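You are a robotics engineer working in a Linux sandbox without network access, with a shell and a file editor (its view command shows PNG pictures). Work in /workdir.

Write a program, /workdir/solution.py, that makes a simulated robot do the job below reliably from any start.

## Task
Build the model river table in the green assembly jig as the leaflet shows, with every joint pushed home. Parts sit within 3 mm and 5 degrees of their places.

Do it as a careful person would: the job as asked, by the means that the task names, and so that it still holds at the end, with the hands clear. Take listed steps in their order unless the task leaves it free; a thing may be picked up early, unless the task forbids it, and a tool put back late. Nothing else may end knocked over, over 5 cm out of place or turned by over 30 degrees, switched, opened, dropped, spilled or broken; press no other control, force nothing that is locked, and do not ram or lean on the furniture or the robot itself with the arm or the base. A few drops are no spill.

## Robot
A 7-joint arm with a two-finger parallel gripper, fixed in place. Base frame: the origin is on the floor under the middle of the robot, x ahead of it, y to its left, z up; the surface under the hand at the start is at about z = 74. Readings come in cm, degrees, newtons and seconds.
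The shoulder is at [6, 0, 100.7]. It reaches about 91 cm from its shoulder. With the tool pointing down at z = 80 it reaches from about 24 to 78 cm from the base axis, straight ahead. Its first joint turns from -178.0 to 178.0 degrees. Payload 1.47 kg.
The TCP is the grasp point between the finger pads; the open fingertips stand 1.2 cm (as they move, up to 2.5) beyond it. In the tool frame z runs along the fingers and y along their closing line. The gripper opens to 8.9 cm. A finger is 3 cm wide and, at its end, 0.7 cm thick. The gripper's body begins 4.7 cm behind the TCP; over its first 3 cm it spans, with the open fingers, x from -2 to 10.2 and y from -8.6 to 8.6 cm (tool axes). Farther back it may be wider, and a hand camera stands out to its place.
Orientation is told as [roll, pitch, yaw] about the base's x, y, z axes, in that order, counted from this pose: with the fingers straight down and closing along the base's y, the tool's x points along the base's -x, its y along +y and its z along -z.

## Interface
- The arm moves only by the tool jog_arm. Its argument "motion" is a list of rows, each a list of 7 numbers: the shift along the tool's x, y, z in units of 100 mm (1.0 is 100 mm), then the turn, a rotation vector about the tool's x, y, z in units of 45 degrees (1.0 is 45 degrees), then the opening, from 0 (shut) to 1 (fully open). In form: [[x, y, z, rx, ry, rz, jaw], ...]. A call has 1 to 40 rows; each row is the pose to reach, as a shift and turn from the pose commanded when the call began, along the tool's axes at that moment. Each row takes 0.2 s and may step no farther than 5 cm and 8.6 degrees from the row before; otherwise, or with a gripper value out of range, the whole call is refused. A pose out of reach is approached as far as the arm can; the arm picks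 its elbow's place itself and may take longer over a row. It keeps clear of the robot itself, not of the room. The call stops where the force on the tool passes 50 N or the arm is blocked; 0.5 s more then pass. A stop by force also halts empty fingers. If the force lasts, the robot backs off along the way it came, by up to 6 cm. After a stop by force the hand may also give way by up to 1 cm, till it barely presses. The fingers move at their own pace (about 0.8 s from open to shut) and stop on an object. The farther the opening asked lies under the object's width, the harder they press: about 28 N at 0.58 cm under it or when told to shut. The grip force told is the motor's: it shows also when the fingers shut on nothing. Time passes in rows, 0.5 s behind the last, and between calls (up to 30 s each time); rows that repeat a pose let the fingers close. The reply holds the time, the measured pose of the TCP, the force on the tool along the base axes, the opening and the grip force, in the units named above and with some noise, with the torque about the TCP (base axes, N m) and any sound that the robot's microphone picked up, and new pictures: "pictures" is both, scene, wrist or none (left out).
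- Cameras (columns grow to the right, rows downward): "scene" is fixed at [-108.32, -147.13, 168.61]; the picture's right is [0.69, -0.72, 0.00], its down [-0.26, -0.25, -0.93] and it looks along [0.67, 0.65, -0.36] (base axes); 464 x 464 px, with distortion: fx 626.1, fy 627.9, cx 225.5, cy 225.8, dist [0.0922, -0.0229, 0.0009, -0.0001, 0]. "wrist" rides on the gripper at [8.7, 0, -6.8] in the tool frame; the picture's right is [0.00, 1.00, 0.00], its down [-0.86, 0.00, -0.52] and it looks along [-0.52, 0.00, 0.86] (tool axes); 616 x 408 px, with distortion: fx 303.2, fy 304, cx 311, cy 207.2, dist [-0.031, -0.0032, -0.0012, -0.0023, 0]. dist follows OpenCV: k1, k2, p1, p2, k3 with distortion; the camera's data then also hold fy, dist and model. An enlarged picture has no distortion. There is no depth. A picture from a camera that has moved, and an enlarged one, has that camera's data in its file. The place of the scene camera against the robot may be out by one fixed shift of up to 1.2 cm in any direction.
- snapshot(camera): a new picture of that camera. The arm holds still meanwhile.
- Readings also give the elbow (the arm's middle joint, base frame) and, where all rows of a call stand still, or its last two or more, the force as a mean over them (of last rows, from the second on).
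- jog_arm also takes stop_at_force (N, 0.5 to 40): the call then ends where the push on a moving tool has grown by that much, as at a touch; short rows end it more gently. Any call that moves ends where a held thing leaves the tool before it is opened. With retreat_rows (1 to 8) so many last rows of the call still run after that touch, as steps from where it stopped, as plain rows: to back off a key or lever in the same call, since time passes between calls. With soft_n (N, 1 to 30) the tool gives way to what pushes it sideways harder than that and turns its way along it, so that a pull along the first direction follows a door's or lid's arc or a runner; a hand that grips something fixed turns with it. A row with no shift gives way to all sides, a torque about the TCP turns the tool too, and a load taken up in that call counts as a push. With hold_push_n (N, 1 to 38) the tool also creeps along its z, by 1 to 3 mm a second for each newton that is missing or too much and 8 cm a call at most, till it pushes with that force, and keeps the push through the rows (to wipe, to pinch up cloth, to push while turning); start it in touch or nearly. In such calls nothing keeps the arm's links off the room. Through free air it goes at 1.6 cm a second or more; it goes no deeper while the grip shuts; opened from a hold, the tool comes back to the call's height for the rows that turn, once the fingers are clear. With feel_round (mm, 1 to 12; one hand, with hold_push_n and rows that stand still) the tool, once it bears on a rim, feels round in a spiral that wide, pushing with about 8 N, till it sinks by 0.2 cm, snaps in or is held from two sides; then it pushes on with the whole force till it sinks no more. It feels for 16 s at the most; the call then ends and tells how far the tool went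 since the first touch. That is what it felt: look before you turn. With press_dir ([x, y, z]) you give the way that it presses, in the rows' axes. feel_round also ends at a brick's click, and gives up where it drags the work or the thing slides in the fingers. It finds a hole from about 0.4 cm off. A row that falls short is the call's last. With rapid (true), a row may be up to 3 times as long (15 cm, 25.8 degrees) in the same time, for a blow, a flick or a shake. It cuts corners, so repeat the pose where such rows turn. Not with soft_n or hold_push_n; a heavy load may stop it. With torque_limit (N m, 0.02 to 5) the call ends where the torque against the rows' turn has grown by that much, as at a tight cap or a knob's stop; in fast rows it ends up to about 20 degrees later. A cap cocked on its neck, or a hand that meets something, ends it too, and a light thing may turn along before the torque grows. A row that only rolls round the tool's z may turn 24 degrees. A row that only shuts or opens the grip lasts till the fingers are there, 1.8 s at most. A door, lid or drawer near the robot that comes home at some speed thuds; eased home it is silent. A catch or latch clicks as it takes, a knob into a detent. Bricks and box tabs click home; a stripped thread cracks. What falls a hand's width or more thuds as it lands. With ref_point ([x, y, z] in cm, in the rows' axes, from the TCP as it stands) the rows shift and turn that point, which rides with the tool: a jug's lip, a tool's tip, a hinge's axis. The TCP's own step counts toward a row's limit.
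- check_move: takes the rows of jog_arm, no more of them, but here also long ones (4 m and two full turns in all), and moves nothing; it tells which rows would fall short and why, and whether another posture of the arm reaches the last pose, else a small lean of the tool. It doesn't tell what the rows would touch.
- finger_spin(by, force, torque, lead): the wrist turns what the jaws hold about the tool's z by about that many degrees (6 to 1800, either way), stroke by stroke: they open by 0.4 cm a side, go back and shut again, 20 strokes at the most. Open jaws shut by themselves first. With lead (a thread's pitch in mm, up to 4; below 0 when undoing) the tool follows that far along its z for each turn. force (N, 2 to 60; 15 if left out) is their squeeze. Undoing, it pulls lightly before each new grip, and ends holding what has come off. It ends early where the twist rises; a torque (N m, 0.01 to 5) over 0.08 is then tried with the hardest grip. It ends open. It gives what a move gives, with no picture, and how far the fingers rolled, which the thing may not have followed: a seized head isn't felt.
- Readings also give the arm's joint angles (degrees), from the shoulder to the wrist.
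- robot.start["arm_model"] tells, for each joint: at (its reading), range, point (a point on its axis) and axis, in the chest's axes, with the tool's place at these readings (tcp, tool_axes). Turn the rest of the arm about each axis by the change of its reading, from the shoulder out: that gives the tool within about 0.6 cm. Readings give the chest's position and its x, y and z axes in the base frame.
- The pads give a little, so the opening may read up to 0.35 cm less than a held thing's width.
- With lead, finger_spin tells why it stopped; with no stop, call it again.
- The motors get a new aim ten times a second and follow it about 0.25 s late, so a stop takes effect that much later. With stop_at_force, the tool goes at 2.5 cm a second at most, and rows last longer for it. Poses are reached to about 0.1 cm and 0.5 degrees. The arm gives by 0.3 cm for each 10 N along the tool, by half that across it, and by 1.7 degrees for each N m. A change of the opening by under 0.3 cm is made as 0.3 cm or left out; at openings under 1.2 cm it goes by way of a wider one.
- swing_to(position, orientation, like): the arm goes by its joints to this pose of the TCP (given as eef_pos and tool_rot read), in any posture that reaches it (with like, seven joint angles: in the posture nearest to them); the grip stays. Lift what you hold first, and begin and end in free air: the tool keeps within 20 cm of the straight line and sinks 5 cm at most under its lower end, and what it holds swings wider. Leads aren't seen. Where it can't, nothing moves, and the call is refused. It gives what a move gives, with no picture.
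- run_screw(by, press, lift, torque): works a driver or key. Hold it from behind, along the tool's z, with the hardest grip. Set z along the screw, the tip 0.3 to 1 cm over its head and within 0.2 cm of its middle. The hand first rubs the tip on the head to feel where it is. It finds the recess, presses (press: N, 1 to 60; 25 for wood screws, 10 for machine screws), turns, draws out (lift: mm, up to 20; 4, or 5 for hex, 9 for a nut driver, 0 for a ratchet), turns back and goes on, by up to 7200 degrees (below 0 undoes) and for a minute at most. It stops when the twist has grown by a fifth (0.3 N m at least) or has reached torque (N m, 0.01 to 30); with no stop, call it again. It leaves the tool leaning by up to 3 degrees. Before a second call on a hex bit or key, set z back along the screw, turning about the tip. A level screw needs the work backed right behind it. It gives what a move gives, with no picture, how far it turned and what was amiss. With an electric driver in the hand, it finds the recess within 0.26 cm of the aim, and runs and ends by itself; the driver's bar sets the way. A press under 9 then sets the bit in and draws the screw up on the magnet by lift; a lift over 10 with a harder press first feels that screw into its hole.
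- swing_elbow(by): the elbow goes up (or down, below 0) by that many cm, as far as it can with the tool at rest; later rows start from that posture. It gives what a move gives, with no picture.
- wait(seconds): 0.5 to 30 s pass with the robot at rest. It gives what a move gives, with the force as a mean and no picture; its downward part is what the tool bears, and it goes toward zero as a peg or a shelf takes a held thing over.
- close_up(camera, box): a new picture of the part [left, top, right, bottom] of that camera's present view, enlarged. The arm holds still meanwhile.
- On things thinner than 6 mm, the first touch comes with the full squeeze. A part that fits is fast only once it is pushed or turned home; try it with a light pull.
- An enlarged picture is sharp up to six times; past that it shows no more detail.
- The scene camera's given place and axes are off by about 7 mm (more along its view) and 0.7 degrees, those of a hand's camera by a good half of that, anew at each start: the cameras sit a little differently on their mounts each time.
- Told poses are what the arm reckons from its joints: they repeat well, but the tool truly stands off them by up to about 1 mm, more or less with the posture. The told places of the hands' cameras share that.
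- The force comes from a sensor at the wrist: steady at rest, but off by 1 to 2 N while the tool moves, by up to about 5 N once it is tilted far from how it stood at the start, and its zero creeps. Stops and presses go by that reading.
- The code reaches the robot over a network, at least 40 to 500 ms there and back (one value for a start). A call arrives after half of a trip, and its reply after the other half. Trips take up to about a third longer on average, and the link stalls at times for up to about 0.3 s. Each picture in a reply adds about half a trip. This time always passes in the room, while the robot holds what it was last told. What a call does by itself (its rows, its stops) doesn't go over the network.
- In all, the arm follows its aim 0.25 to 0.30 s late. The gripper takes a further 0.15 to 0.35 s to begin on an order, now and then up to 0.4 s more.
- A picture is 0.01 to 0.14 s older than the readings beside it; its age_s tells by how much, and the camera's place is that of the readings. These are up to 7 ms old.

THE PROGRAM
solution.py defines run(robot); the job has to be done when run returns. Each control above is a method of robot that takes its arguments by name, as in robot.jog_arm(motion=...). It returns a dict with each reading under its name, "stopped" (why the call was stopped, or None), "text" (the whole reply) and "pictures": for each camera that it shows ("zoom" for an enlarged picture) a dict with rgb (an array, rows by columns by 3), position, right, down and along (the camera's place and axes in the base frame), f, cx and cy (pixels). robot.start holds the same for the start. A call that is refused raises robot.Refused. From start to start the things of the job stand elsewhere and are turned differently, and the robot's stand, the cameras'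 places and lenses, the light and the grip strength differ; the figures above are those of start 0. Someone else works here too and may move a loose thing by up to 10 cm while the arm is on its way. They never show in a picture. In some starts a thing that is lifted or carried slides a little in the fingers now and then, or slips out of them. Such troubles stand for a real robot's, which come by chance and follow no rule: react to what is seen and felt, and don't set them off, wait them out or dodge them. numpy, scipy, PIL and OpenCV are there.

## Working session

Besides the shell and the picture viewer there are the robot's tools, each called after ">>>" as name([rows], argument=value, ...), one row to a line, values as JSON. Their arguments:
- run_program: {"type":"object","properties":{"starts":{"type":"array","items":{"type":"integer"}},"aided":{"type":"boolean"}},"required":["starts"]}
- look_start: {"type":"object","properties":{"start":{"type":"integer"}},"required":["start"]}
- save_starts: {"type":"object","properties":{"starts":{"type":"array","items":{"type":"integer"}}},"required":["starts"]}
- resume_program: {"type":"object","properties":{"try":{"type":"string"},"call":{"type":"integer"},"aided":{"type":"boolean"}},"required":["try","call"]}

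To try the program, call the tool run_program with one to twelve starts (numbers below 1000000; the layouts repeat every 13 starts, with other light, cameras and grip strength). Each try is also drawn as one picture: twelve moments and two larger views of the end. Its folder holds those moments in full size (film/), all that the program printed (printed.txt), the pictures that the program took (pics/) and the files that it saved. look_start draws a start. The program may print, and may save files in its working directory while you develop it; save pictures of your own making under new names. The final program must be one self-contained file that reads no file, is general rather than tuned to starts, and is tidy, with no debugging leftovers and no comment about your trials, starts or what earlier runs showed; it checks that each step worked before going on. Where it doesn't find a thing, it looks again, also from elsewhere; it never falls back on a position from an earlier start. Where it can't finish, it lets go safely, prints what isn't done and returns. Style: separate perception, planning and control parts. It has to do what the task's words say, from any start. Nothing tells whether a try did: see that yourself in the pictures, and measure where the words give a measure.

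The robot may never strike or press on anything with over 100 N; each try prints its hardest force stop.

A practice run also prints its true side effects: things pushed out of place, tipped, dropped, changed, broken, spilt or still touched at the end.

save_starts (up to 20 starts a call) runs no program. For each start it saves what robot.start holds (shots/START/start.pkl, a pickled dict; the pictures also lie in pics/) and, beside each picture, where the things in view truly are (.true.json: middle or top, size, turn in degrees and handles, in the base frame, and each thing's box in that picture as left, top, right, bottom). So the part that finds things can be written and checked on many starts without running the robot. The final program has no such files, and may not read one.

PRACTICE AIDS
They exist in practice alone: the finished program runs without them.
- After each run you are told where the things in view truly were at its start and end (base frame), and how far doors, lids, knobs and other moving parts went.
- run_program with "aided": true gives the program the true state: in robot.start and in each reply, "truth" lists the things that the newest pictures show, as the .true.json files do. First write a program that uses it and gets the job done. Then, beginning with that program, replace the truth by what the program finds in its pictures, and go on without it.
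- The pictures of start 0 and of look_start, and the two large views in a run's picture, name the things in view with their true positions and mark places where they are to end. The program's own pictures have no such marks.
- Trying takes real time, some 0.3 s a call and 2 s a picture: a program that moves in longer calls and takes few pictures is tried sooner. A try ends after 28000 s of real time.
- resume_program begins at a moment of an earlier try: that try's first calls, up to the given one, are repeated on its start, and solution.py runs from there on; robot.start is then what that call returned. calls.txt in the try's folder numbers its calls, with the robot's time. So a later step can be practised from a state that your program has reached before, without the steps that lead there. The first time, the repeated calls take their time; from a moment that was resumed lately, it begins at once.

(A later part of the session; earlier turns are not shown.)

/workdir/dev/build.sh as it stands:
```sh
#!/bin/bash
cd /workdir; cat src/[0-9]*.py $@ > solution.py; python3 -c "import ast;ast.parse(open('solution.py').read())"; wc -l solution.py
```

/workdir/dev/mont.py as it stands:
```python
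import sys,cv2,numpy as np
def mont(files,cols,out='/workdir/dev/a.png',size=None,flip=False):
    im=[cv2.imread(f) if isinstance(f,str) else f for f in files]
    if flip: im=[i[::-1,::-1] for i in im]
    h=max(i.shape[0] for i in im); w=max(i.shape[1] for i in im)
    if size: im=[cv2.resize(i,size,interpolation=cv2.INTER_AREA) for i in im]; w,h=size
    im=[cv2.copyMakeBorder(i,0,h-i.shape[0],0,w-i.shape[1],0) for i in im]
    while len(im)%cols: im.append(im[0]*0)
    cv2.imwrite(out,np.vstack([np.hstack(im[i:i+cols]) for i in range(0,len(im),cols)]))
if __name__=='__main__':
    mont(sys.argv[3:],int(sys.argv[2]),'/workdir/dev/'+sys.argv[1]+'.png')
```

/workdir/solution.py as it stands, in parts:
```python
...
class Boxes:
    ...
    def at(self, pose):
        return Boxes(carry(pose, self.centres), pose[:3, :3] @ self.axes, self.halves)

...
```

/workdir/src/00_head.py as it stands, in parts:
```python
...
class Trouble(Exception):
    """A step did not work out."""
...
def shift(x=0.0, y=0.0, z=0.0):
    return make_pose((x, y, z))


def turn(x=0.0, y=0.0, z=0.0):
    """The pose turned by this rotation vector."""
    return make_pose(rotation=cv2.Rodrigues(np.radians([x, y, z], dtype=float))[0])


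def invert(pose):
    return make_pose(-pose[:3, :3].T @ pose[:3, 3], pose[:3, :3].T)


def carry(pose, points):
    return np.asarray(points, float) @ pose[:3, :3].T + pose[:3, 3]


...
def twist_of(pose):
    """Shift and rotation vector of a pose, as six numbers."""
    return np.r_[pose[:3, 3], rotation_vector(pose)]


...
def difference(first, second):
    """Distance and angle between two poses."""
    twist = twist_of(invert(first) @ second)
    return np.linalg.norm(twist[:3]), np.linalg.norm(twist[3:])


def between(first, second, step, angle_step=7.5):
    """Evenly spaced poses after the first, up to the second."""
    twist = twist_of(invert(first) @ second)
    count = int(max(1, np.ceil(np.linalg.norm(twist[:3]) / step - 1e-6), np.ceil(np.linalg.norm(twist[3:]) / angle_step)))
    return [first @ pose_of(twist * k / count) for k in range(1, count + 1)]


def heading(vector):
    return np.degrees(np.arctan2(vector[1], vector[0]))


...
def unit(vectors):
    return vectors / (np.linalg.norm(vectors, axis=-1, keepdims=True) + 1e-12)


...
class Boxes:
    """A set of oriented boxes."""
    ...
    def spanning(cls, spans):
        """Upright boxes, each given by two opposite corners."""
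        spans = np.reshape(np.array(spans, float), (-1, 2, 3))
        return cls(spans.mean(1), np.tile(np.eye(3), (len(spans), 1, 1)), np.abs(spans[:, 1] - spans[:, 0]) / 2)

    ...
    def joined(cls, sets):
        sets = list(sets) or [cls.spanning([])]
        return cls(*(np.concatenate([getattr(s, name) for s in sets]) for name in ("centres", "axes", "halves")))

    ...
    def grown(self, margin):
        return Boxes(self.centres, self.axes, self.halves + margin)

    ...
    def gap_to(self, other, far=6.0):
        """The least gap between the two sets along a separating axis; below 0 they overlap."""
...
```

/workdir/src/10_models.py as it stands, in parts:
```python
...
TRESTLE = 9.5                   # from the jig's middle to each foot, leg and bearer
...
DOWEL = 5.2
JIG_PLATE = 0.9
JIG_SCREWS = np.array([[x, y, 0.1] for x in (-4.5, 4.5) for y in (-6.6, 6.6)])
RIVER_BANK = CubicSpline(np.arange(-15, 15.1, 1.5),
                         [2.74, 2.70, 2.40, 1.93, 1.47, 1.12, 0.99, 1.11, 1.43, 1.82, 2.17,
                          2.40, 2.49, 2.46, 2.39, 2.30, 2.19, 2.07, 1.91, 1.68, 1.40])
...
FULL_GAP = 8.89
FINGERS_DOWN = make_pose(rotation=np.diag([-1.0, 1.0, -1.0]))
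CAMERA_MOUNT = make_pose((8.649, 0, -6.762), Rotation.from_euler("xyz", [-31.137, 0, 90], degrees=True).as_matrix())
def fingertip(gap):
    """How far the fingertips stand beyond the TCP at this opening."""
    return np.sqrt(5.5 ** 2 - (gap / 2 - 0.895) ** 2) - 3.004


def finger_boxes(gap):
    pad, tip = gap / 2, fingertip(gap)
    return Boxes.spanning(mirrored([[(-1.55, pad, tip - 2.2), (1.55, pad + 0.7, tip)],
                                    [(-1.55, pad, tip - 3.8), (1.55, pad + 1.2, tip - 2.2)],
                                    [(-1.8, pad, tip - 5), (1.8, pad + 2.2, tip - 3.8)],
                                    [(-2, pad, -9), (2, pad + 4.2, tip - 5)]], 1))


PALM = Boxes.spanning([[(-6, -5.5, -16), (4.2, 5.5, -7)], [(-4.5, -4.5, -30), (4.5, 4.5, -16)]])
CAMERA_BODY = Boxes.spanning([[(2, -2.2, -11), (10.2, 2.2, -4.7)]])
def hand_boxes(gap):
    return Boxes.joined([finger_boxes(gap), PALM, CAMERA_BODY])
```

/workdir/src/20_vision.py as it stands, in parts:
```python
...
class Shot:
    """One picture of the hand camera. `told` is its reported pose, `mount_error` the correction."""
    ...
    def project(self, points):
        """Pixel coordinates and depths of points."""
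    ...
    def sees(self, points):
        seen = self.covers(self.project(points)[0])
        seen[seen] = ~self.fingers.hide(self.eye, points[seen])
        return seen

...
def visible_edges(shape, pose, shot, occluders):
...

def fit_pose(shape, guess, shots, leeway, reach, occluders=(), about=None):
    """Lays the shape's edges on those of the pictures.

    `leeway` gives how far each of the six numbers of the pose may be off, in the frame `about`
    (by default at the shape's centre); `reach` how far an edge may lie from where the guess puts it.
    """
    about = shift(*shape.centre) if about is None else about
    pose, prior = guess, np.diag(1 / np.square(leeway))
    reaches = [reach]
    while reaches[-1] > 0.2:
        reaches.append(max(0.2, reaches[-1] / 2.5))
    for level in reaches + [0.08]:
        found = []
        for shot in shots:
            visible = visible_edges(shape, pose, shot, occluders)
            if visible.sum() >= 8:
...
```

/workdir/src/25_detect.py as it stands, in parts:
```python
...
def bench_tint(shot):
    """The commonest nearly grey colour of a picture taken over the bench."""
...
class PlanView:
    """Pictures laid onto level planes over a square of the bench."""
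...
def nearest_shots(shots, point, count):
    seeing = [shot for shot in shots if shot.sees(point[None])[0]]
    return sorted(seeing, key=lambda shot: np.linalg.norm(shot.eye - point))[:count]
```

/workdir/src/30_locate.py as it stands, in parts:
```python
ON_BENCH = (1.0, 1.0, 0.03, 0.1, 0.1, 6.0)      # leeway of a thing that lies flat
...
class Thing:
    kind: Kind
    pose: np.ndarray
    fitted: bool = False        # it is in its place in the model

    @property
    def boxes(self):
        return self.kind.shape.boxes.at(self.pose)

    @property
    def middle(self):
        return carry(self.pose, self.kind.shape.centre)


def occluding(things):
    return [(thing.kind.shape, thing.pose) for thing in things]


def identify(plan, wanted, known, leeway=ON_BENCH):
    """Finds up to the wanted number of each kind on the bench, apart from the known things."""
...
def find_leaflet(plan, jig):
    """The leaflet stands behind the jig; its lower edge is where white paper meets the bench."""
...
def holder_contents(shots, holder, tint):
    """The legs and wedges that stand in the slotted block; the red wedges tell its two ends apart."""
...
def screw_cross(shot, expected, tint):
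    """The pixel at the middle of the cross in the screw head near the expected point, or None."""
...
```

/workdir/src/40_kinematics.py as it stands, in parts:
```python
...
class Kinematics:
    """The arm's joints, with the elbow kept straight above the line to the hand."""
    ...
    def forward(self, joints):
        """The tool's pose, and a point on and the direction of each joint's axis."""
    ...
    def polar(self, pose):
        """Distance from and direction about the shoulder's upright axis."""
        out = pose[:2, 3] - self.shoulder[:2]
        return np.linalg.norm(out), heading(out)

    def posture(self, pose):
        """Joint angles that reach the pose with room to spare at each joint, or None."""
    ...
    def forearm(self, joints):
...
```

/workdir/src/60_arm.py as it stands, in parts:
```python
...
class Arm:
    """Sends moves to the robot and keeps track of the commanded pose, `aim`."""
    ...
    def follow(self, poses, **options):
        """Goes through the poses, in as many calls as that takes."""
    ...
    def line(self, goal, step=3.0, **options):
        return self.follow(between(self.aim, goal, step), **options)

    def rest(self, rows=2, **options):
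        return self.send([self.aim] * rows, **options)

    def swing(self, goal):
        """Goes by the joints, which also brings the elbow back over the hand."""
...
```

View /workdir/dev/a.png

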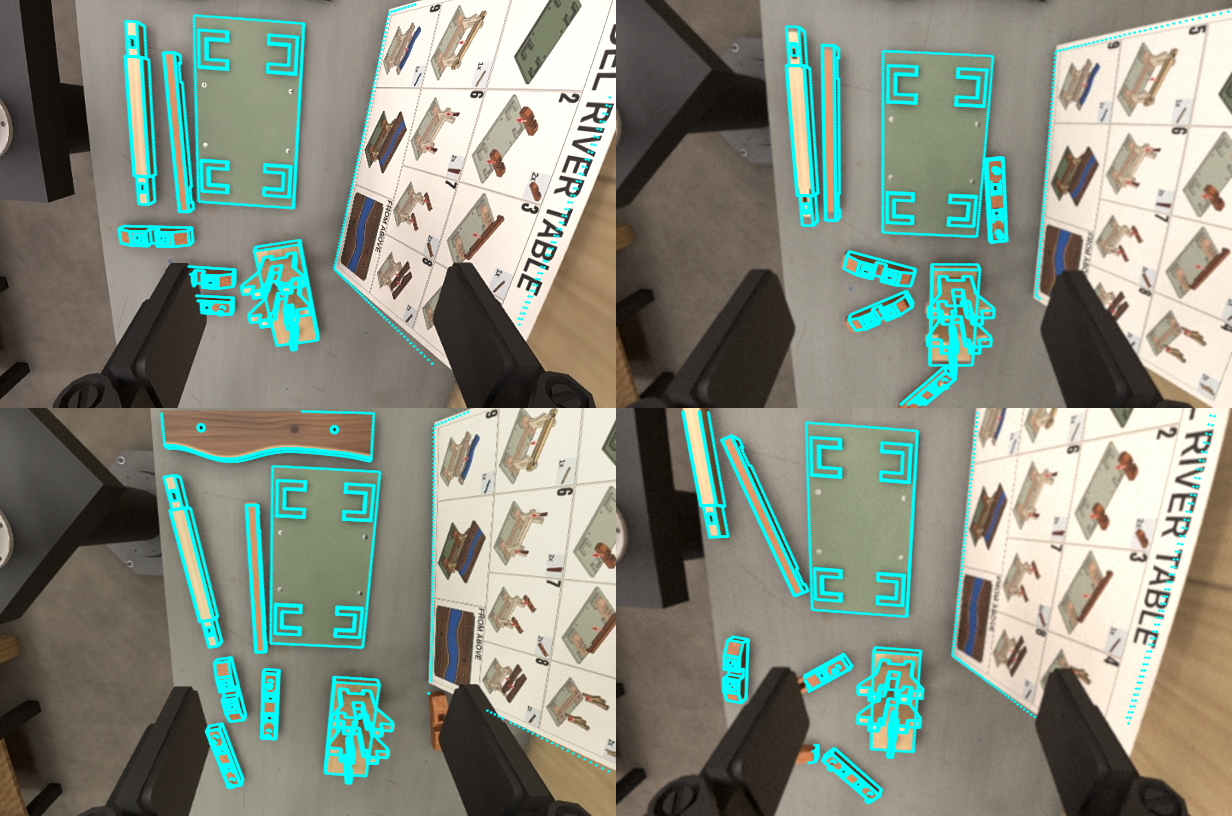

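```bash
cd /workdir; python3 - <<'EOF'
p='/workdir/src/20_vision.py'; s=open(p).read()
s=s.replace('occluders=(), about=None):','occluders=(), about=None, start=None):')
s=s.replace('pose, prior = guess, np.diag','pose, prior = guess if start is None else start, np.diag')
s=s.replace("`reach` how far an edge may lie from where the guess puts it.","`reach` how far an edge may lie from where the search starts.")
open(p,'w').write(s)
p='/workdir/src/30_locate.py'; s=open(p).read()
s=s.replace("    fitted: bool = False        # it is in its place in the model\n","    seat: np.ndarray = None     # once it is fitted: the pose that the leaflet gives it\n")
open(p,'w').write(s)
EOF
cat > src/45_plan.py <<'EOF'
@dataclass(frozen=True, eq=False)
class Step:
    """One part's place in the jig's frame: x to the right, y away from the robot."""
    kind: Kind
    seat: np.ndarray
    support: Kind               # what it is joined to
    joints: list                # where, in its own frame
    entry: float                # the height over its seat at which the joint begins


def leaflet_steps():
    def pair(kind, offset, height, angle, *rest):
        return [Step(kind, turn(z=half) @ shift(*offset, height) @ turn(z=angle), *rest) for half in (0, 180)]

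    def ends(x, z=0.0):
        return [(-x, 0, z), (x, 0, z)]
    return (pair(FOOT, (TRESTLE, 0), 0.0, 90, JIG, ends(6), 0.6)
            + [Step(RAIL, shift(z=0.5), FOOT, ends(TRESTLE, 0.7), 2.1)]
            + pair(LEG, (TRESTLE, 0), 1.25, 90, FOOT, ends(2.1, 1.35), 1.35)
            + [Step(STRETCHER, shift(z=5.55), LEG, ends(TRESTLE), 7.05)]
            + pair(WEDGE, (10.8, 0), 4.6, 0, STRETCHER, ends(0.7, 3.1), 3.15)
            + pair(BEARER, (TRESTLE, 0), 11.1, 90, LEG, ends(2.1), 1.5)
            + pair(WALNUT, (0, DOWEL), 12.7, 0, BEARER, ends(TRESTLE), 1.6)
            + [Step(RIVER, shift(z=12.7), WALNUT, [(x, y, 0) for x in (-10, 10) for y in (-2.5, 2.5)], 1.6)])


class World:
    """What is known of the things on the bench."""

    def __init__(self):
        self.things = []
        self.clutter = Boxes.spanning([])
        self.jig = None

    def loose(self, kind):
        return [thing for thing in self.things if thing.kind is kind and thing.seat is None]

    def others(self, *left_out):
        return [thing for thing in self.things if thing not in left_out]

    def obstacles(self, *left_out):
        bench = Boxes.spanning([[(-200, -200, 0), (200, 200, BENCH)]])
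        return Boxes.joined([bench, self.clutter] + [thing.boxes.grown(1.0 * (thing.kind is LEAFLET))
                                                     for thing in self.others(*left_out)])

    def seats(self, step):
        """The poses in which the step's part sits right."""
        return [self.jig.pose @ step.seat @ turn(z=half) for half in (0, 180)[:1 + step.kind.symmetric]]

    def supports(self, step):
        """For each joint of the step, the fitted thing that takes it."""
        fitted = [thing for thing in self.things if thing.kind is step.support and thing.seat is not None]
        return [min(fitted, key=lambda thing: np.linalg.norm(thing.middle - point))
                for point in carry(self.jig.pose @ step.seat, step.joints)]

    def target(self, step, seat, height=0.0):
        """The seat, shifted and turned on the level to suit where the supports are, at this height."""
        drawn = carry(shift(z=height) @ self.jig.pose @ step.seat, step.joints)
        actual = np.array([carry(thing.pose @ invert(thing.seat), point) for thing, point in zip(self.supports(step), drawn)])
        a, b = (points[:, :2] - points[:, :2].mean(0) for points in (drawn, actual))
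        angle = heading([(a * b).sum(), (a[:, 0] * b[:, 1] - a[:, 1] * b[:, 0]).sum()])
        return shift(*actual.mean(0)[:2]) @ turn(z=angle) @ shift(*-drawn.mean(0)[:2]) @ shift(z=height) @ seat


class Grip(NamedTuple):
    cost: float
    tool: np.ndarray            # the tool's pose in the part's frame
    width: float


def pinch(x, y, tip, width, yaw, lean=0.0):
    """The tool's pose with the fingers about (x, y), their lowest corner at the height `tip`."""
    raised = tip + 1.55 * abs(np.sin(np.radians(lean)))
    return shift(x, y, raised) @ turn(z=yaw) @ turn(y=lean) @ FINGERS_DOWN @ shift(z=-fingertip(width))


def grips(kind):
    """The ways to hold a part for fitting it, the best first. At yaw 0 the camera is towards -x."""
    found = []

    def add(places, tips, width, yaws, leans=(0,), y=0.0):
        for (i, x), (j, tip), yaw, lean in itertools.product(enumerate(places), enumerate(tips), yaws, leans):
            along = x * np.sign(np.cos(np.radians(yaw))) if kind.symmetric else x
            found.append(Grip(i + j + abs(lean) / 5, pinch(along, y, tip, width, yaw, lean), width))
    if kind is FOOT:
        add((0, -2, 2), (0.7, 1.1), 2.6, (0, 180))
    elif kind is RAIL:
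        add((-3.5, -2, 0, 2, 3.5), (0.5, 1.05), 1.6, (0, 180))
    elif kind is LEG:
        add((0,), (9.95,), 5.6, (90, 270), (0, -8, 8))
    elif kind is STRETCHER:
        add((-2.5, 0, 2.5), (0.6, 1.05), 2.4, (0, 180))
    elif kind is WEDGE:
        add((-1.15, 1.15), (3.5,), 0.7, (0, 180), (0, -8, 8, -15, 15))
    elif kind is BEARER:
        add((0, -2, 2), (0.25, 0.6, 1.03), 2.6, (0, 180))
    elif kind is WALNUT:
        for x, cost in ((2.8, 0), (-6.0, 2)):
            width = 2.2 + DOWEL - 0.05 - RIVER_BANK(x + np.linspace(-1.5, 1.5, 7)).min()
            found += [Grip(cost + j + (yaw == 0) * 0.5, pinch(x, 2.2 - width / 2, tip, width, yaw), width)
                      for j, tip in enumerate((0.25, 0.6, 1.03)) for yaw in (0, 180)]
    elif kind is RIVER:
        add((0,), (0.7, 1.03), 4.26, (11, 191))
    return sorted(found, key=lambda grip: grip.cost)


def view_pose(point, distance, yaw, pitch):
    """The tool's pose from which the camera has the point a little above the picture's middle."""
    attitude = turn(z=yaw) @ turn(y=pitch) @ FINGERS_DOWN
    seen = carry(attitude @ CAMERA_MOUNT, distance * unit(np.array([0, -0.08, 1])))
    return shift(*(point - seen)) @ attitude


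class Planner:
    """Checks poses and ways for reach and for room."""

    def __init__(self, kinematics, world):
        self.kinematics, self.world = kinematics, world

    def room(self, tool, gap, obstacles, load=None, joints=None):
        """The least gap between the obstacles and the arm with its load; below 0 if out of reach."""
        joints = self.kinematics.posture(tool) if joints is None else joints
        if joints is None:
            return -10.0
        carried = Boxes.joined([hand_boxes(gap)] + ([load] if load else []))
        return Boxes.joined([carried.at(tool), self.kinematics.forearm(joints)]).gap_to(obstacles)

    def opening(self, tool, width, obstacles, slacks):
        """The widest opening with which the hand can come down to the pose, or leave it; or None."""
        if self.room(tool, width, obstacles) < 0.08:
            return None
        for slack in slacks:
            gap = min(FULL_GAP, width + 2 * slack)
            if all(self.room(self.backed(tool, back), gap, obstacles) > 0.08 for back in (0, 1.5, 3)):
                return gap
        return None

    @staticmethod
    def backed(tool, distance):
        return tool @ shift(z=-distance)

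    def raised(self, tool, height, inward=0.0):
        """The pose at that height, drawn towards the shoulder as far as asked or as the reach needs."""
        radius, azimuth = self.kinematics.polar(tool)
        for pull in np.r_[inward + np.array([0, 1, 2, 4, 7, 11, 16]), -2, -4]:
            pose = turn(z=azimuth) @ shift(x=-min(pull, max(radius - 28, 0))) @ turn(z=-azimuth) @ tool
            pose[2, 3] = max(height, tool[2, 3])
            joints = self.kinematics.posture(pose)
            if joints is not None:
                return pose, joints
        return None

    def route(self, start, goal, gap, obstacles, load=None, step=3.0):
        """Poses up from the start, across as low as there is room for, and down to the goal."""
        def clear(poses, margin):
            return all(self.room(pose, gap, obstacles, load) >= margin for pose in poses)
        margins = [min(0.5, self.room(pose, gap, obstacles, load) - 0.1) for pose in (start, goal)]
        lowest = min(start[2, 3], goal[2, 3])
        for rise, inward in itertools.product((0, 2, 4, 7, 10, 14, 19, 25, 32, 40), (0, 8, 18)):
            first, second = (self.raised(pose, lowest + rise, inward) for pose in (start, goal))
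            if first is None or second is None:
                continue
            across = self.sweep(first[1], second[1], step)
            if all(self.room(pose, gap, obstacles, load, joints) >= 1.5 for pose, joints in across[::-1]):
                up, down = between(start, first[0], step), between(second[0], goal, step)
                if clear(between(start, first[0], 1.0), margins[0]) and clear(between(goal, second[0], 1.0), margins[1]):
                    return up + [pose for pose, _ in across[1:-1]] + [second[0]] + down
        return None

    def sweep(self, first, second, step):
        """Poses and joints on the even way between two postures, no step longer than asked."""
        count = int(np.abs(second - first).max() / 7) + 2
        while True:
            postures = np.linspace(first, second, count)
            poses = [self.kinematics.forward(joints)[0] for joints in postures]
            longest = np.max([np.divide(difference(a, b), (step, 7.5)) for a, b in zip(poses, poses[1:])])
            if longest <= 1:
                return list(zip(poses, postures))
            count = int(count * longest) + 1

    def choose_grip(self, thing, step):
        """A grip, its opening, and the seat, that leave room both where the part lies and where it goes."""
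        obstacles = self.world.obstacles(thing)
        for grip in grips(thing.kind):
            opening = self.opening(thing.pose @ grip.tool, grip.width, obstacles, (0.8, 0.5, 0.25))
            seats = [seat for seat in self.world.seats(step) if opening and self.can_fit(step, seat, grip, obstacles)]
            if seats:
                return grip, opening, min(seats, key=lambda seat: abs(self.kinematics.posture(seat @ grip.tool)[6]))
        return None

    def can_fit(self, step, seat, grip, obstacles):
        last = shift(z=release_height(step, grip)) @ seat @ grip.tool
        return (self.opening(last, grip.width, obstacles, (0.3,)) is not None
                and self.room(shift(z=step.entry + 1) @ seat @ grip.tool, grip.width, obstacles) > 0.08)


def release_height(step, grip):
    """How far over its seat a part has to be let go, because the fingers can't follow it."""
    return 1.75 - (grip.tool[2, 3] - fingertip(grip.width)) if step.kind is RIVER else 0.0


EOF
cat > src/65_eye.py <<'EOF'
class Eye:
    """Takes pictures with the hand camera and measures things in them."""

    def __init__(self, arm):
        self.arm = arm
        self.mount_error = np.eye(4)
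        self.tint = bench_tint(self.shot(arm.robot.start["pictures"]["wrist"]))

    def shot(self, picture):
        return Shot(picture, self.mount_error, self.arm.gap)

    def look(self):
        self.arm.rest(3, pictures="wrist")
        return self.shot(self.arm.reading["pictures"]["wrist"])

    def enlarge(self, wide, pixel, factor):
        size = np.array(wide.rgb.shape[1::-1], float)
        corner = np.clip(pixel - size / factor / 2, 0, size - size / factor)
        reply = self.arm.robot.close_up(camera="wrist", box=np.r_[corner, corner + size / factor].tolist())
        return self.shot(reply["pictures"]["zoom"])

    def details(self, wide, points, most):
        """Enlarged pictures that between them show most of the points."""
        pixels, depth = wide.project(points)
        factor = np.clip(np.median(depth) / wide.focal[0] / 0.018, 2, 6)
        half = np.array(wide.rgb.shape[1::-1]) / factor / 2 * 0.92
        shots, left = [], pixels
        while len(shots) < most and len(left) > 0.08 * len(pixels):
            middles = np.concatenate([left[::5] + half * offset for offset in ((0, 0), (0, 0.8), (0, -0.8), (0.8, 0), (-0.8, 0))])
            inside = (np.abs(left - middles[:, None]) < half).all(2)
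            chosen = inside[inside.sum(1).argmax()]
            shots.append(self.enlarge(wide, (left[chosen].min(0) + left[chosen].max(0)) / 2, factor))
            left = left[~chosen]
        return shots

    def measure(self, thing, others, leeway, reach, about=None, wide=None, earlier=(), most=3):
        """Fits a thing in the present view, then in enlarged pictures of it. Gives those, too."""
        shape, occluders = thing.kind.shape, occluding(other for other in others if other.boxes.gap_to(thing.boxes, 12) < 12)
        wide = wide or self.look()
        rough = fit_pose(shape, thing.pose, [wide, *earlier], leeway, reach, occluders, about)
        visible = visible_edges(shape, rough.pose, wide, occluders)
        if visible.sum() < 8:
            return rough, list(earlier)
        shots = self.details(wide, carry(rough.pose, shape.points[visible]), most) + list(earlier)
        return fit_pose(shape, thing.pose, shots, leeway, 0.2, occluders, about, rough.pose), shots


EOF
cat > src/80_job.py <<'EOF'
# ======================================================================================
# The job
# ======================================================================================

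IN_HAND = (0.3, 0.04, 0.3, 0.4, 3.0, 0.6)       # leeway of a held part, in the tool's axes
IN_PLACE = (0.15, 0.15, 0.15, 1.5, 1.5, 1.5)


class Job:
    def __init__(self, robot):
        self.arm = Arm(robot)
        self.eye = Eye(self.arm)
        self.world = World()
        self.planner = Planner(self.arm.kinematics, self.world)
        self.held = None        # the thing in the fingers
        self.hold = None        # its pose in the tool's frame

    def load(self):
        return self.held.kind.shape.boxes.at(self.hold) if self.held else None

    def travel(self, goal):
        gap = self.arm.gap if self.held else self.arm.opening
        poses = self.planner.route(self.arm.aim, goal, gap, self.world.obstacles(self.held), self.load())
        if poses is None:
            raise Trouble("there is no clear way")
        if not self.arm.follow(poses) or not self.arm.swing(goal):
            raise Trouble(f"the move was stopped: {self.arm.reading['stopped']}")

    def set_opening(self, gap):
        self.arm.opening = gap
        self.arm.rest(1)
        self.arm.rest(2)

    def overview(self, azimuth):
        point = carry(shift(*self.arm.kinematics.shoulder[:2], BENCH) @ turn(z=azimuth), (55, -10, 0))
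        goal = view_pose(point, 51, azimuth - 90, 15)
        if not self.arm.swing(goal):
            raise Trouble("the move was stopped")
        return self.eye.look()

    def survey(self):
        arm, world, eye = self.arm, self.world, self.eye
        arm.opening = FULL_GAP
        arm.line(shift(z=max(0, 113 - arm.aim[2, 3])) @ arm.aim)
        start = arm.kinematics.polar(arm.aim)[1]
        shots, rough = [], (1, 1, 0.3, 0.3, 0.3, 5)
        for offset in (0, 25, -25, 50, -50, 75, -75):
            shots.append(self.overview(start + offset))
            found = identify(PlanView(shots, eye.tint, shots[-1].eye, 45), {JIG: 1}, [], rough)
            if found:
                break
        jig = world.jig = found[0]
        azimuth = arm.kinematics.polar(jig.pose)[1]
        shots = [self.overview(azimuth + offset) for offset in np.arange(-54, 73, 18)]
        plan = PlanView(shots, eye.tint, jig.middle, 72)
        jig.pose = identify(plan, {JIG: 1}, [], rough)[0].pose
        jig.pose = max(jig.pose, jig.pose @ turn(z=180), key=lambda pose: pose[:2, 1] @ jig.middle[:2])
        jig.pose = shift(*jig.middle[:2], BENCH + JIG_PLATE) @ turn(z=heading(jig.pose[:3, 0]))
        leaflet = find_leaflet(plan, jig.pose)
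        world.things = [jig, leaflet]
        found = identify(plan, {FOOT: 2, RAIL: 1, STRETCHER: 1, BEARER: 2, WALNUT: 2, RIVER: 1, HOLDER: 1}, world.things, rough)
        world.things += found
        world.things += holder_contents(shots, world.loose(HOLDER)[0], eye.tint)
        self.calibrate()
        for shot in shots:
            shot.pose = shot.told @ eye.mount_error
        for thing in found:
            flat = shift(*thing.pose[:2, 3], BENCH) @ turn(z=heading(thing.pose[:3, 0]))
            thing.pose = fit_pose(thing.kind.shape, flat, nearest_shots(shots, thing.middle, 2), ON_BENCH, 1.2).pose
        world.things[-4:] = holder_contents(shots, world.loose(HOLDER)[0], eye.tint)

    def calibrate(self):
        jig, eye, sightings = self.world.jig, self.eye, []
        azimuth = self.arm.kinematics.polar(jig.pose)[1]
        for yaw, pitch in ((45, 0), (100, 22), (155, -10), (205, 22), (260, -10), (315, 15)):
            try:
                self.travel(view_pose(jig.pose[:3, 3], 25, azimuth + yaw, pitch))
            except Trouble as trouble:
                log("calibration view left out", yaw, trouble)
                continue
            wide, screws = eye.look(), carry(jig.pose, JIG_SCREWS)
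            for screw in np.nonzero(wide.sees(screws))[0]:
                shot = eye.enlarge(wide, wide.project(screws[screw])[0], 6)
                pixel = screw_cross(shot, screws[screw], eye.tint)
                if pixel is not None:
                    sightings.append((shot, screw, pixel))
        eye.mount_error, jig.pose, misses = calibrate(sightings, jig.pose)
        jig.seat = jig.pose
        log("calibration", len(sightings), twist_of(eye.mount_error), twist_of(jig.pose), np.percentile(misses, [50, 80, 100]))

    def view_points(self, point, distance, pitch, facing):
        """Reachable view poses with room, those that look along the heading `facing` first."""
        obstacles = self.world.obstacles()
        for offset in (0, 20, -20, 45, -45, 70, -70):
            pose = view_pose(point, distance, facing + offset, pitch)
            if self.planner.room(pose, FULL_GAP, obstacles) > 1.5:
                return pose
        return None

    def inspect(self, thing, leeway=IN_PLACE):
        """Measures a thing in the jig from two sides."""
        base, shots = heading(self.world.jig.pose[:3, 0]), []
        outer = carry(invert(self.world.jig.pose), thing.middle)[0]
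        facings = (225, 140) if outer > 3 else (-45, 40) if outer < -3 else (-55, 235)
        for facing, pitch in zip(facings, (-5, -15)):
            pose = self.view_points(thing.middle, 15 + 0.4 * thing.kind.shape.size.max(), pitch, base + facing)
            if pose is not None:
                self.travel(pose)
                fit, shots = self.eye.measure(thing, self.world.others(thing), leeway, 0.5, earlier=shots)
        keep("inspect", thing, self.world, shots, fit)
        return fit

    def pick(self, step):
        arm, world = self.arm, self.world
        for thing in sorted(world.loose(step.kind), key=lambda thing: arm.kinematics.polar(thing.pose)[0]):
            choice = self.planner.choose_grip(thing, step)
            if choice:
                break
        else:
            raise Trouble("no grip")
        grip, opening, seat = choice
        hover = self.planner.raised(thing.pose @ grip.tool, (thing.pose @ grip.tool)[2, 3] + 8)[0]
        self.travel(hover)
        standing = thing.kind in (LEG, WEDGE)
        fit, shots = self.eye.measure(thing, world.others(thing), (0.5, 0.5, 0.05, 2, 2, 3) if standing else ON_BENCH, 0.9)
        log("found", step.kind.name, twist_of(invert(thing.pose) @ fit.pose), fit.support, fit.seen)
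        keep("found", thing, world, shots, fit)
        thing.pose = fit.pose
        grip, opening, seat = self.planner.choose_grip(thing, step)
        goal = thing.pose @ grip.tool
        self.set_opening(opening)
        self.travel(self.planner.backed(goal, 3))
        arm.line(goal, 0.5, stop_at_force=8)
        arm.rest()
        log("at grip", grip.cost, opening, twist_of(invert(goal) @ arm.pose), arm.reading["stopped"], arm.force)
        self.set_opening(0)
        log("shut", arm.gap, arm.reading["gripper_force"], arm.force)
        self.held, self.hold = thing, invert(arm.pose) @ thing.pose
        arm.line(shift(z=2.0) @ arm.aim, 0.5)
        self.measure_hold()
        return grip, seat

    def measure_hold(self, wide=None):
        wide = wide or self.eye.look()
        thing = self.held
        thing.pose = wide.tool @ self.hold
        fit, shots = self.eye.measure(thing, self.world.others(thing), IN_HAND, 0.5, invert(self.hold), wide)
        keep("hold", thing, self.world, shots, fit)
        thing.pose, before, self.hold = fit.pose, self.hold, invert(wide.tool) @ fit.pose
        log("hold", twist_of(self.hold @ invert(before)), "support", fit.support, fit.seen, fit.spread, "gap", self.arm.gap, self.arm.force)
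        return fit

    def steer(self, goal):
        """Brings the held part to the pose, as closely as the arm's steps allow."""
        arm = self.arm
        arm.line(goal @ invert(self.hold), 1.0)
        arm.rest()
        log("steer", twist_of(invert(goal) @ arm.pose @ self.hold))

    def place(self, step, grip, seat):
        arm, world, thing = self.arm, self.world, self.held
        self.travel(world.target(step, seat, step.entry + 1.0) @ invert(self.hold))
        self.measure_hold()
        self.steer(world.target(step, seat, step.entry + 0.3))
        low = release_height(step, grip)
        target = world.target(step, seat, low)

        def report(tag):
            arm.rest(3)
            log(tag, twist_of(invert(target) @ arm.pose @ self.hold), arm.force, arm.reading["wrist_torque"], arm.gap)
        arm.line(shift(z=-0.25) @ target @ invert(self.hold), 0.2, stop_at_force=6)
        log(arm.reading["text"].replace("\n", " | ")[:330])
        report("down")
        if (arm.pose @ self.hold)[2, 3] - target[2, 3] > 0.2:
            arm.rest(5, hold_push_n=10, feel_round=2)
            log(arm.reading["text"].replace("\n", " | ")[:400])
            arm.aim = arm.pose
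            report("felt")
        if not low:
            arm.line(shift(z=-0.6) @ arm.aim, 0.1, stop_at_force=12)
            log(arm.reading["text"].replace("\n", " | ")[:330])
            report("pushed")
        self.measure_hold()
        self.set_opening(grip.width + 0.9)
        thing.pose, thing.seat, self.held = world.target(step, seat), seat, None
        arm.line(self.planner.backed(arm.aim, 5), 1.0)
        self.set_opening(FULL_GAP)
        fit = self.inspect(thing)
        thing.pose = fit.pose
        log("fitted", thing.kind.name, twist_of(invert(world.jig.pose) @ fit.pose @ invert(seat) @ world.jig.pose @ shift(*step.seat[:3, 3]))
            - np.r_[step.seat[:3, 3], 0, 0, 0], fit.support, fit.seen)
EOF
cat > dev/x_dev.py <<'EOF'


import pickle, os, time, traceback
np.set_printoptions(precision=2, suppress=True, linewidth=200)
_N = [0]
def log(*a):
    print(*[round(float(x), 2) if isinstance(x, (float, np.floating)) else x for x in a])
def keep(tag, thing, world, shots, fit):
    _N[0] += 1
    def pack(s): return {k: (v if k != 'fingers' else vars(v)) for k, v in vars(s).items() if k != '_blurred'}
    pickle.dump(dict(kind=thing.kind.name, guess=thing.pose, pose=fit.pose, others=[(t.kind.name, t.pose, t.seat) for t in world.others(thing)],
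                     shots=[pack(s) for s in shots]), open(f'k{_N[0]:03d}_{tag}_{thing.kind.name.replace(" ", "")}.pkl', 'wb'))
KINDS = {k.name: k for k in (FOOT, RAIL, LEG, STRETCHER, WEDGE, BEARER, WALNUT, RIVER, JIG, HOLDER, LEAFLET)}
def run(robot):
    job = Job(robot)
    try:
        job.survey()
        for i, step in enumerate(leaflet_steps()):
            log('==== step', i, step.kind.name, 't', job.arm.reading['time_s'])
            job.place(step, *job.pick(step))
    except Exception:
        print(traceback.format_exc()[-900:])
EOF
python3 - <<'EOF'
p='/workdir/src/10_models.py'; s=open(p).read()
s=s.replace("return Boxes.joined([finger_boxes(gap), PALM, CAMERA_BODY])","return Boxes.joined([finger_boxes(gap), PALM.grown(0.3), CAMERA_BODY.grown(0.2)])")
open(p,'w').write(s)
EOF
dev/build.sh dev/x_dev.py
cat >> dev/lib.py <<'EOF'
KINDS = {k.name: k for k in (FOOT, RAIL, LEG, STRETCHER, WEDGE, BEARER, WALNUT, RIVER, JIG, HOLDER, LEAFLET)}
def load_world(s):
    w=World(); w.things=[Thing(KINDS[n],p) for n,p in pickle.load(open(f'/workdir/dev/world{s}.pkl','rb'))]
    for t in w.things:
        z={JIG:74.9,LEG:74.8,WEDGE:74.8}.get(t.kind,74)
        t.pose=shift(*t.pose[:2,3],z)@turn(z=heading(t.pose[:3,0]))
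    w.jig=w.things[0]; w.jig.seat=w.jig.pose
    k=Kinematics(pickle.load(open(f'/workdir/shots/{s}/start.pkl','rb')))
    return w,Planner(k,w)
def load_keep(f):
    d=pickle.load(open(f,'rb')); shots=[]
    for p in d['shots']:
        s=Shot.__new__(Shot); s.__dict__.update(p); s.fingers=Boxes(**p['fingers']); s._blurred={}; shots.append(s)
    d['shots']=shots; d['kind']=KINDS[d['kind']]; d['others']=[Thing(KINDS[n],p,q) for n,p,q in d['others']]
    return d
EOF
cat > dev/t9.py <<'EOF'
from lib import *
for s in map(int,sys.argv[1:]):
    w,pl=load_world(s); out=[]; t=time.time()
    for step in leaflet_steps():
        for th in sorted(w.loose(step.kind),key=lambda t:pl.kinematics.polar(t.pose)[0]):
            c=pl.choose_grip(th,step)
            if c: break
        if c:
            g,o,seat=c; hold=invert(g.tool)
            r=pl.route(shift(z=2)@th.pose@g.tool,shift(z=step.entry+1)@seat@g.tool,g.width,w.obstacles(th),th.kind.shape.boxes.at(hold))
            out.append(f'{step.kind.name[:3]}:{g.cost:g}/{o-g.width:.1f}/'+(f'{max(p[2,3] for p in r):.0f}' if r else 'NOROUTE'))
        else: out.append(f'{step.kind.name[:3]}:NONE'); seat=w.seats(step)[0]
        th.pose=th.seat=seat
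    print(s,*out,round(time.time()-t,1))
EOF
python3 dev/t9.py 0 1 2 3 4 5 6 7 8 9 10 11
```

```text
1347 solution.py
0 foo:0/1.6/82 foo:0/1.6/81 foo:0/1.0/81 leg:0/1.6/91 leg:0/1.6/93 str:0/1.6/92 wed:1.6/1.6/97 wed:1.6/1.6/98 bea:0/1.6/91 bea:0/1.6/91 wal:0/0.5/98 wal:0/1.6/95 riv:0/1.6/98 2.1
1 foo:0/1.6/81 foo:0/1.6/81 foo:0/0.5/82 leg:0/1.6/92 leg:0/1.6/94 str:0/1.6/92 wed:1.6/1.6/97 wed:1.6/1.6/98 bea:0/1.6/91 bea:0/1.6/94 wal:0/1.6/98 wal:0/1.6/93 riv:0/1.6/98 2.0
2 foo:0/1.6/81 foo:0/1.6/81 foo:0/1.6/82 leg:0/1.6/91 leg:0/1.6/91 str:0/1.6/92 wed:1.6/1.6/97 wed:1.6/1.6/98 bea:0/1.6/91 bea:0/1.6/91 wal:0/1.0/98 wal:0/1.6/93 riv:0/1.6/98 1.7
3 foo:0/1.6/83 foo:1/1.0/84 foo:0/1.6/82 leg:0/1.6/91 leg:0/1.6/94 str:0/1.6/92 wed:1.6/1.6/97 wed:1.6/1.6/99 bea:0/1.6/91 bea:NONE wal:0/1.6/98 wal:NONE riv:0/1.6/98 1.6
4 foo:0/1.6/83 foo:NONE foo:0/1.6/84 leg:0/1.6/91 leg:0/1.6/91 str:0/1.6/92 wed:1.6/1.6/97 wed:1.6/1.6/98 bea:1/0.5/93 bea:NONE wal:0/1.6/98 wal:NONE riv:0/1.6/98 1.9
5 foo:0/1.6/81 foo:NONE foo:0/1.0/82 leg:0/1.6/91 leg:1.6/1.6/94 str:0/1.6/92 wed:1.6/1.6/97 wed:3/1.6/97 bea:0/1.6/91 bea:0/1.6/91 wal:0/1.6/98 wal:0/1.6/94 riv:0/1.6/99 1.8
6 foo:0/1.6/81 foo:0/1.6/81 foo:0/1.6/82 leg:0/1.6/91 leg:0/1.6/93 str:0/1.6/92 wed:1.6/1.6/98 wed:1.6/1.6/98 bea:0/1.6/91 bea:0/1.6/91 wal:0/1.6/98 wal:0/1.6/93 riv:0/1.6/98 1.9
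7 foo:0/1.6/81 foo:0/1.6/81 foo:0/1.6/82 leg:0/1.6/92 leg:0/1.6/94 str:0/1.6/92 wed:1.6/1.6/98 wed:1.6/1.6/99 bea:0/1.6/91 bea:0/1.6/95 wal:0/1.6/98 wal:0/1.6/93 riv:0/1.6/98 1.8
8 foo:0/1.6/81 foo:0/1.6/83 foo:0/1.6/82 leg:0/1.6/91 leg:0/1.6/93 str:0/1.6/92 wed:1.6/1.6/98 wed:1.6/1.6/97 bea:0/1.6/91 bea:0/1.6/93 wal:0/1.6/98 wal:2/1.6/92 riv:0/1.6/99 2.1
9 foo:0/1.6/81 foo:0/1.6/81 foo:0/1.6/81 leg:0/1.6/91 leg:0/1.6/94 str:0/1.6/92 wed:1.6/1.6/98 wed:1.6/1.6/98 bea:0/1.6/91 bea:0/1.6/91 wal:0/1.6/98 wal:0/1.6/93 riv:0/1.6/99 1.9
10 foo:0/1.6/81 foo:0/1.6/81 foo:0/1.6/82 leg:0/1.6/91 leg:0/1.6/91 str:0/1.6/92 wed:1.6/1.6/97 wed:1.6/1.6/98 bea:NONE bea:NONE wal:2/1.6/98 wal:0/1.6/94 riv:0/1.6/99 2.4
11 foo:0/1.6/82 foo:0/1.6/81 foo:0/1.6/81 leg:0/1.6/91 leg:0/1.6/93 str:0/1.6/92 wed:1.6/1.6/97 wed:1.6/1.6/97 bea:0/1.6/91 bea:0/1.6/94 wal:0/1.6/98 wal:0/1.6/93 riv:0/1.6/98 2.3
```

>>> run_program(starts=[11])

```text
start 11: the program ran to its end; ended at 479 s after 348 calls; force stops 0; side effects: none; picture: runs/011_start11/film.png
truly, at the start (base frame, cm): table foot middle [36.2, -40.1, 75.3], turned 88.0 degrees; table leg middle [57.3, -19.8, 80.5], turned -90.0 degrees; tusk wedge middle [57.3, -30.1, 77.4], turned -90.0 degrees; top bearer middle [42.6, -23.8, 75.6], turned 124.0 degrees; walnut top half middle [48.3, 25.2, 74.8], turned 0.0 degrees; table foot middle [28.5, -23.2, 75.3], turned 173.0 degrees; table leg middle [57.3, -24.8, 80.5], turned -90.0 degrees; tusk wedge middle [57.3, -34.5, 77.4], turned -90.0 degrees; top bearer middle [49.4, -45.1, 75.6], turned -135.0 degrees; walnut top half middle [48.3, 43.2, 74.8], turned 0.0 degrees; foot rail middle [36.3, 3.0, 75.0], turned -67.0 degrees; slotted stretcher middle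 [27.1, 13.6, 75.1], turned 96.0 degrees; resin river middle [48.3, 34.7, 74.8], turned 0.0 degrees; slotted block middle [57.3, -27.3, 75.0], turned -90.0 degrees; leaflet middle [76.7, 3.2, 87.3], turned -90.0 degrees
truly, at the end (base frame, cm): table foot middle [50.8, 12.7, 76.2], turned -91.0 degrees; table leg middle [51.5, -6.3, 82.7], turned -90.0 degrees; tusk wedge middle [57.3, -30.1, 77.4], turned -90.0 degrees; top bearer middle [42.6, -23.8, 75.6], turned 124.0 degrees; walnut top half middle [48.3, 25.2, 74.8], turned 0.0 degrees; table foot middle [50.9, -6.3, 76.2], turned -90.0 degrees; table leg middle [50.5, 12.6, 82.0], turned 89.0 degrees; tusk wedge middle [57.3, -34.5, 77.4], turned -90.0 degrees; top bearer middle [49.4, -45.1, 75.6], turned -135.0 degrees; walnut top half middle [48.3, 43.2, 74.8], turned 0.0 degrees; foot rail middle [51.0, -1.4, 76.9], turned 89.0 degrees; slotted stretcher middle [49.4, 3.2, 85.3], turned -97.0 degrees; resin river middle [48.3, 34.7, 74.8], turned 0.0 degrees; leaflet middle [76.7, 3.2, 87.3], turned -90.0 degrees; slotted block middle [57.3, -27.3, 75.0], turned -90.0 degrees
-0.02 -0.1   0.17] [-5.1 -0.2 14. ] [-0.08, 0.38, -0.04] 5.61
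hold [-0.01 -0.01 -0.02  0.05  0.11  0.01] support 0.69 78.2 [0.01 0.   0.01 0.05 0.08 0.11] gap 5.61 [-5.3  0.  13.7]
fitted leg [-0.06  0.08  0.04  0.15 -0.36  0.11] 0.66 239.8
==== step 5 stretcher t 394.0
found stretcher [-0.17 -0.11  0.07 -0.04 -0.    0.03] 0.58 113.8
at grip 0.0 4.0 [ 0.03  0.02  0.01 -0.08  0.02 -0.04] None [-0.6  0.2 -0.1]
shut 2.4 28.1 [-0.4  0.1  0.1]
hold [-0.08  0.   -0.14  0.17 -0.4   0.19] support 0.69 61.4 [0.01 0.01 0.02 0.23 0.15 0.02] gap 2.4 [-0.5  0.4 -1.2]
hold [ 0.07 -0.02 -0.04 -0.16 -1.47  0.31] support 0.64 61.0 [0.01 0.   0.02 0.25 0.16 0.03] gap 2.4 [-0.8  0.5  0.7]
steer [ 0.05  0.02  0.16 -0.17 -0.63 -0.43]
time_s: 436.9 | eef_pos: [51.03, 6.0, 86.87] | tool_rot: [-0.1, 1.7, -89.5] | contact_force: [-1.1, 0.1, 0.8] | wrist_torque: [0.06, -0.05, -0.05] | finger_gap: 2.4 | gripper_force: 28.1 | joint angles: [56.3, 7.2, -50.0, 128.7, 9.8, 47.0, -90.7] | elbow: [13.2, 3.59, 129.4] | joints allow a turn about the tool's z of: [300.0, -
down [-0.02  0.01  3.54 -0.07 -0.33  0.13] [-0.6  0.4  0. ] [-0.04, -0.06, -0.05] 2.4
time_s: 455.2 | eef_pos: [51.09, 5.94, 86.68] | tool_rot: [0.4, 2.3, -88.6] | contact_force: [-1.9, 3.7, 7.1] | mean force: [-2.52, 1.94, 7.16] | wrist_torque: [0.03, 0.03, -0.19] | finger_gap: 2.4 | gripper_force: 28.1 | joint angles: [52.7, 6.7, -46.6, 129.3, 9.9, 45.9, -92.0] | elbow: [13.31, 3.3, 129.39] | joints allow a turn about the tool's z of: [300.0, -80.0] | the tool went since the firs
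felt [0.01 0.2  3.32 0.22 0.27 1.02] [-3.   2.6  7.6] [0.14, 0.04, -0.08] 2.4
time_s: 458.5 | eef_pos: [51.01, 5.78, 86.67] | tool_rot: [0.0, 2.5, -89.5] | contact_force: [-1.1, 0.6, 1.3] | wrist_torque: [-0.01, -0.05, -0.06] | finger_gap: 2.4 | gripper_force: 27.3 | joint angles: [52.2, 6.8, -46.4, 129.1, 10.3, 46.4, -91.6] | elbow: [13.31, 3.3, 129.39] | joints allow a turn about the tool's z of: [300.0
pushed [0.19 0.05 3.32 0.12 0.27 0.03] [-0.1  1.1  1.6] [0.27, -0.12, -0.08] 2.4
hold [  0.33   0.    -0.34  -0.2  -22.45  -0.13] support 0.57 51.8 [0.02 0.01 0.03 0.26 0.29 0.04] gap 2.4 [-0.1  1.   2.2]
fitted stretcher [  0.19  -0.21  -0.08 -11.2   -3.65   1.17] 0.11 272.2
==== step 6 wedge t 478.9
Traceback (most recent call last):
  File "solution.py", line 1345, in run
    job.place(step, *job.pick(step))
                     ~~~~~~~~^^^^^^
  File "solution.py", line 1254, in pick
    raise Trouble("no grip")
<run_path>.Trouble: no grip
```

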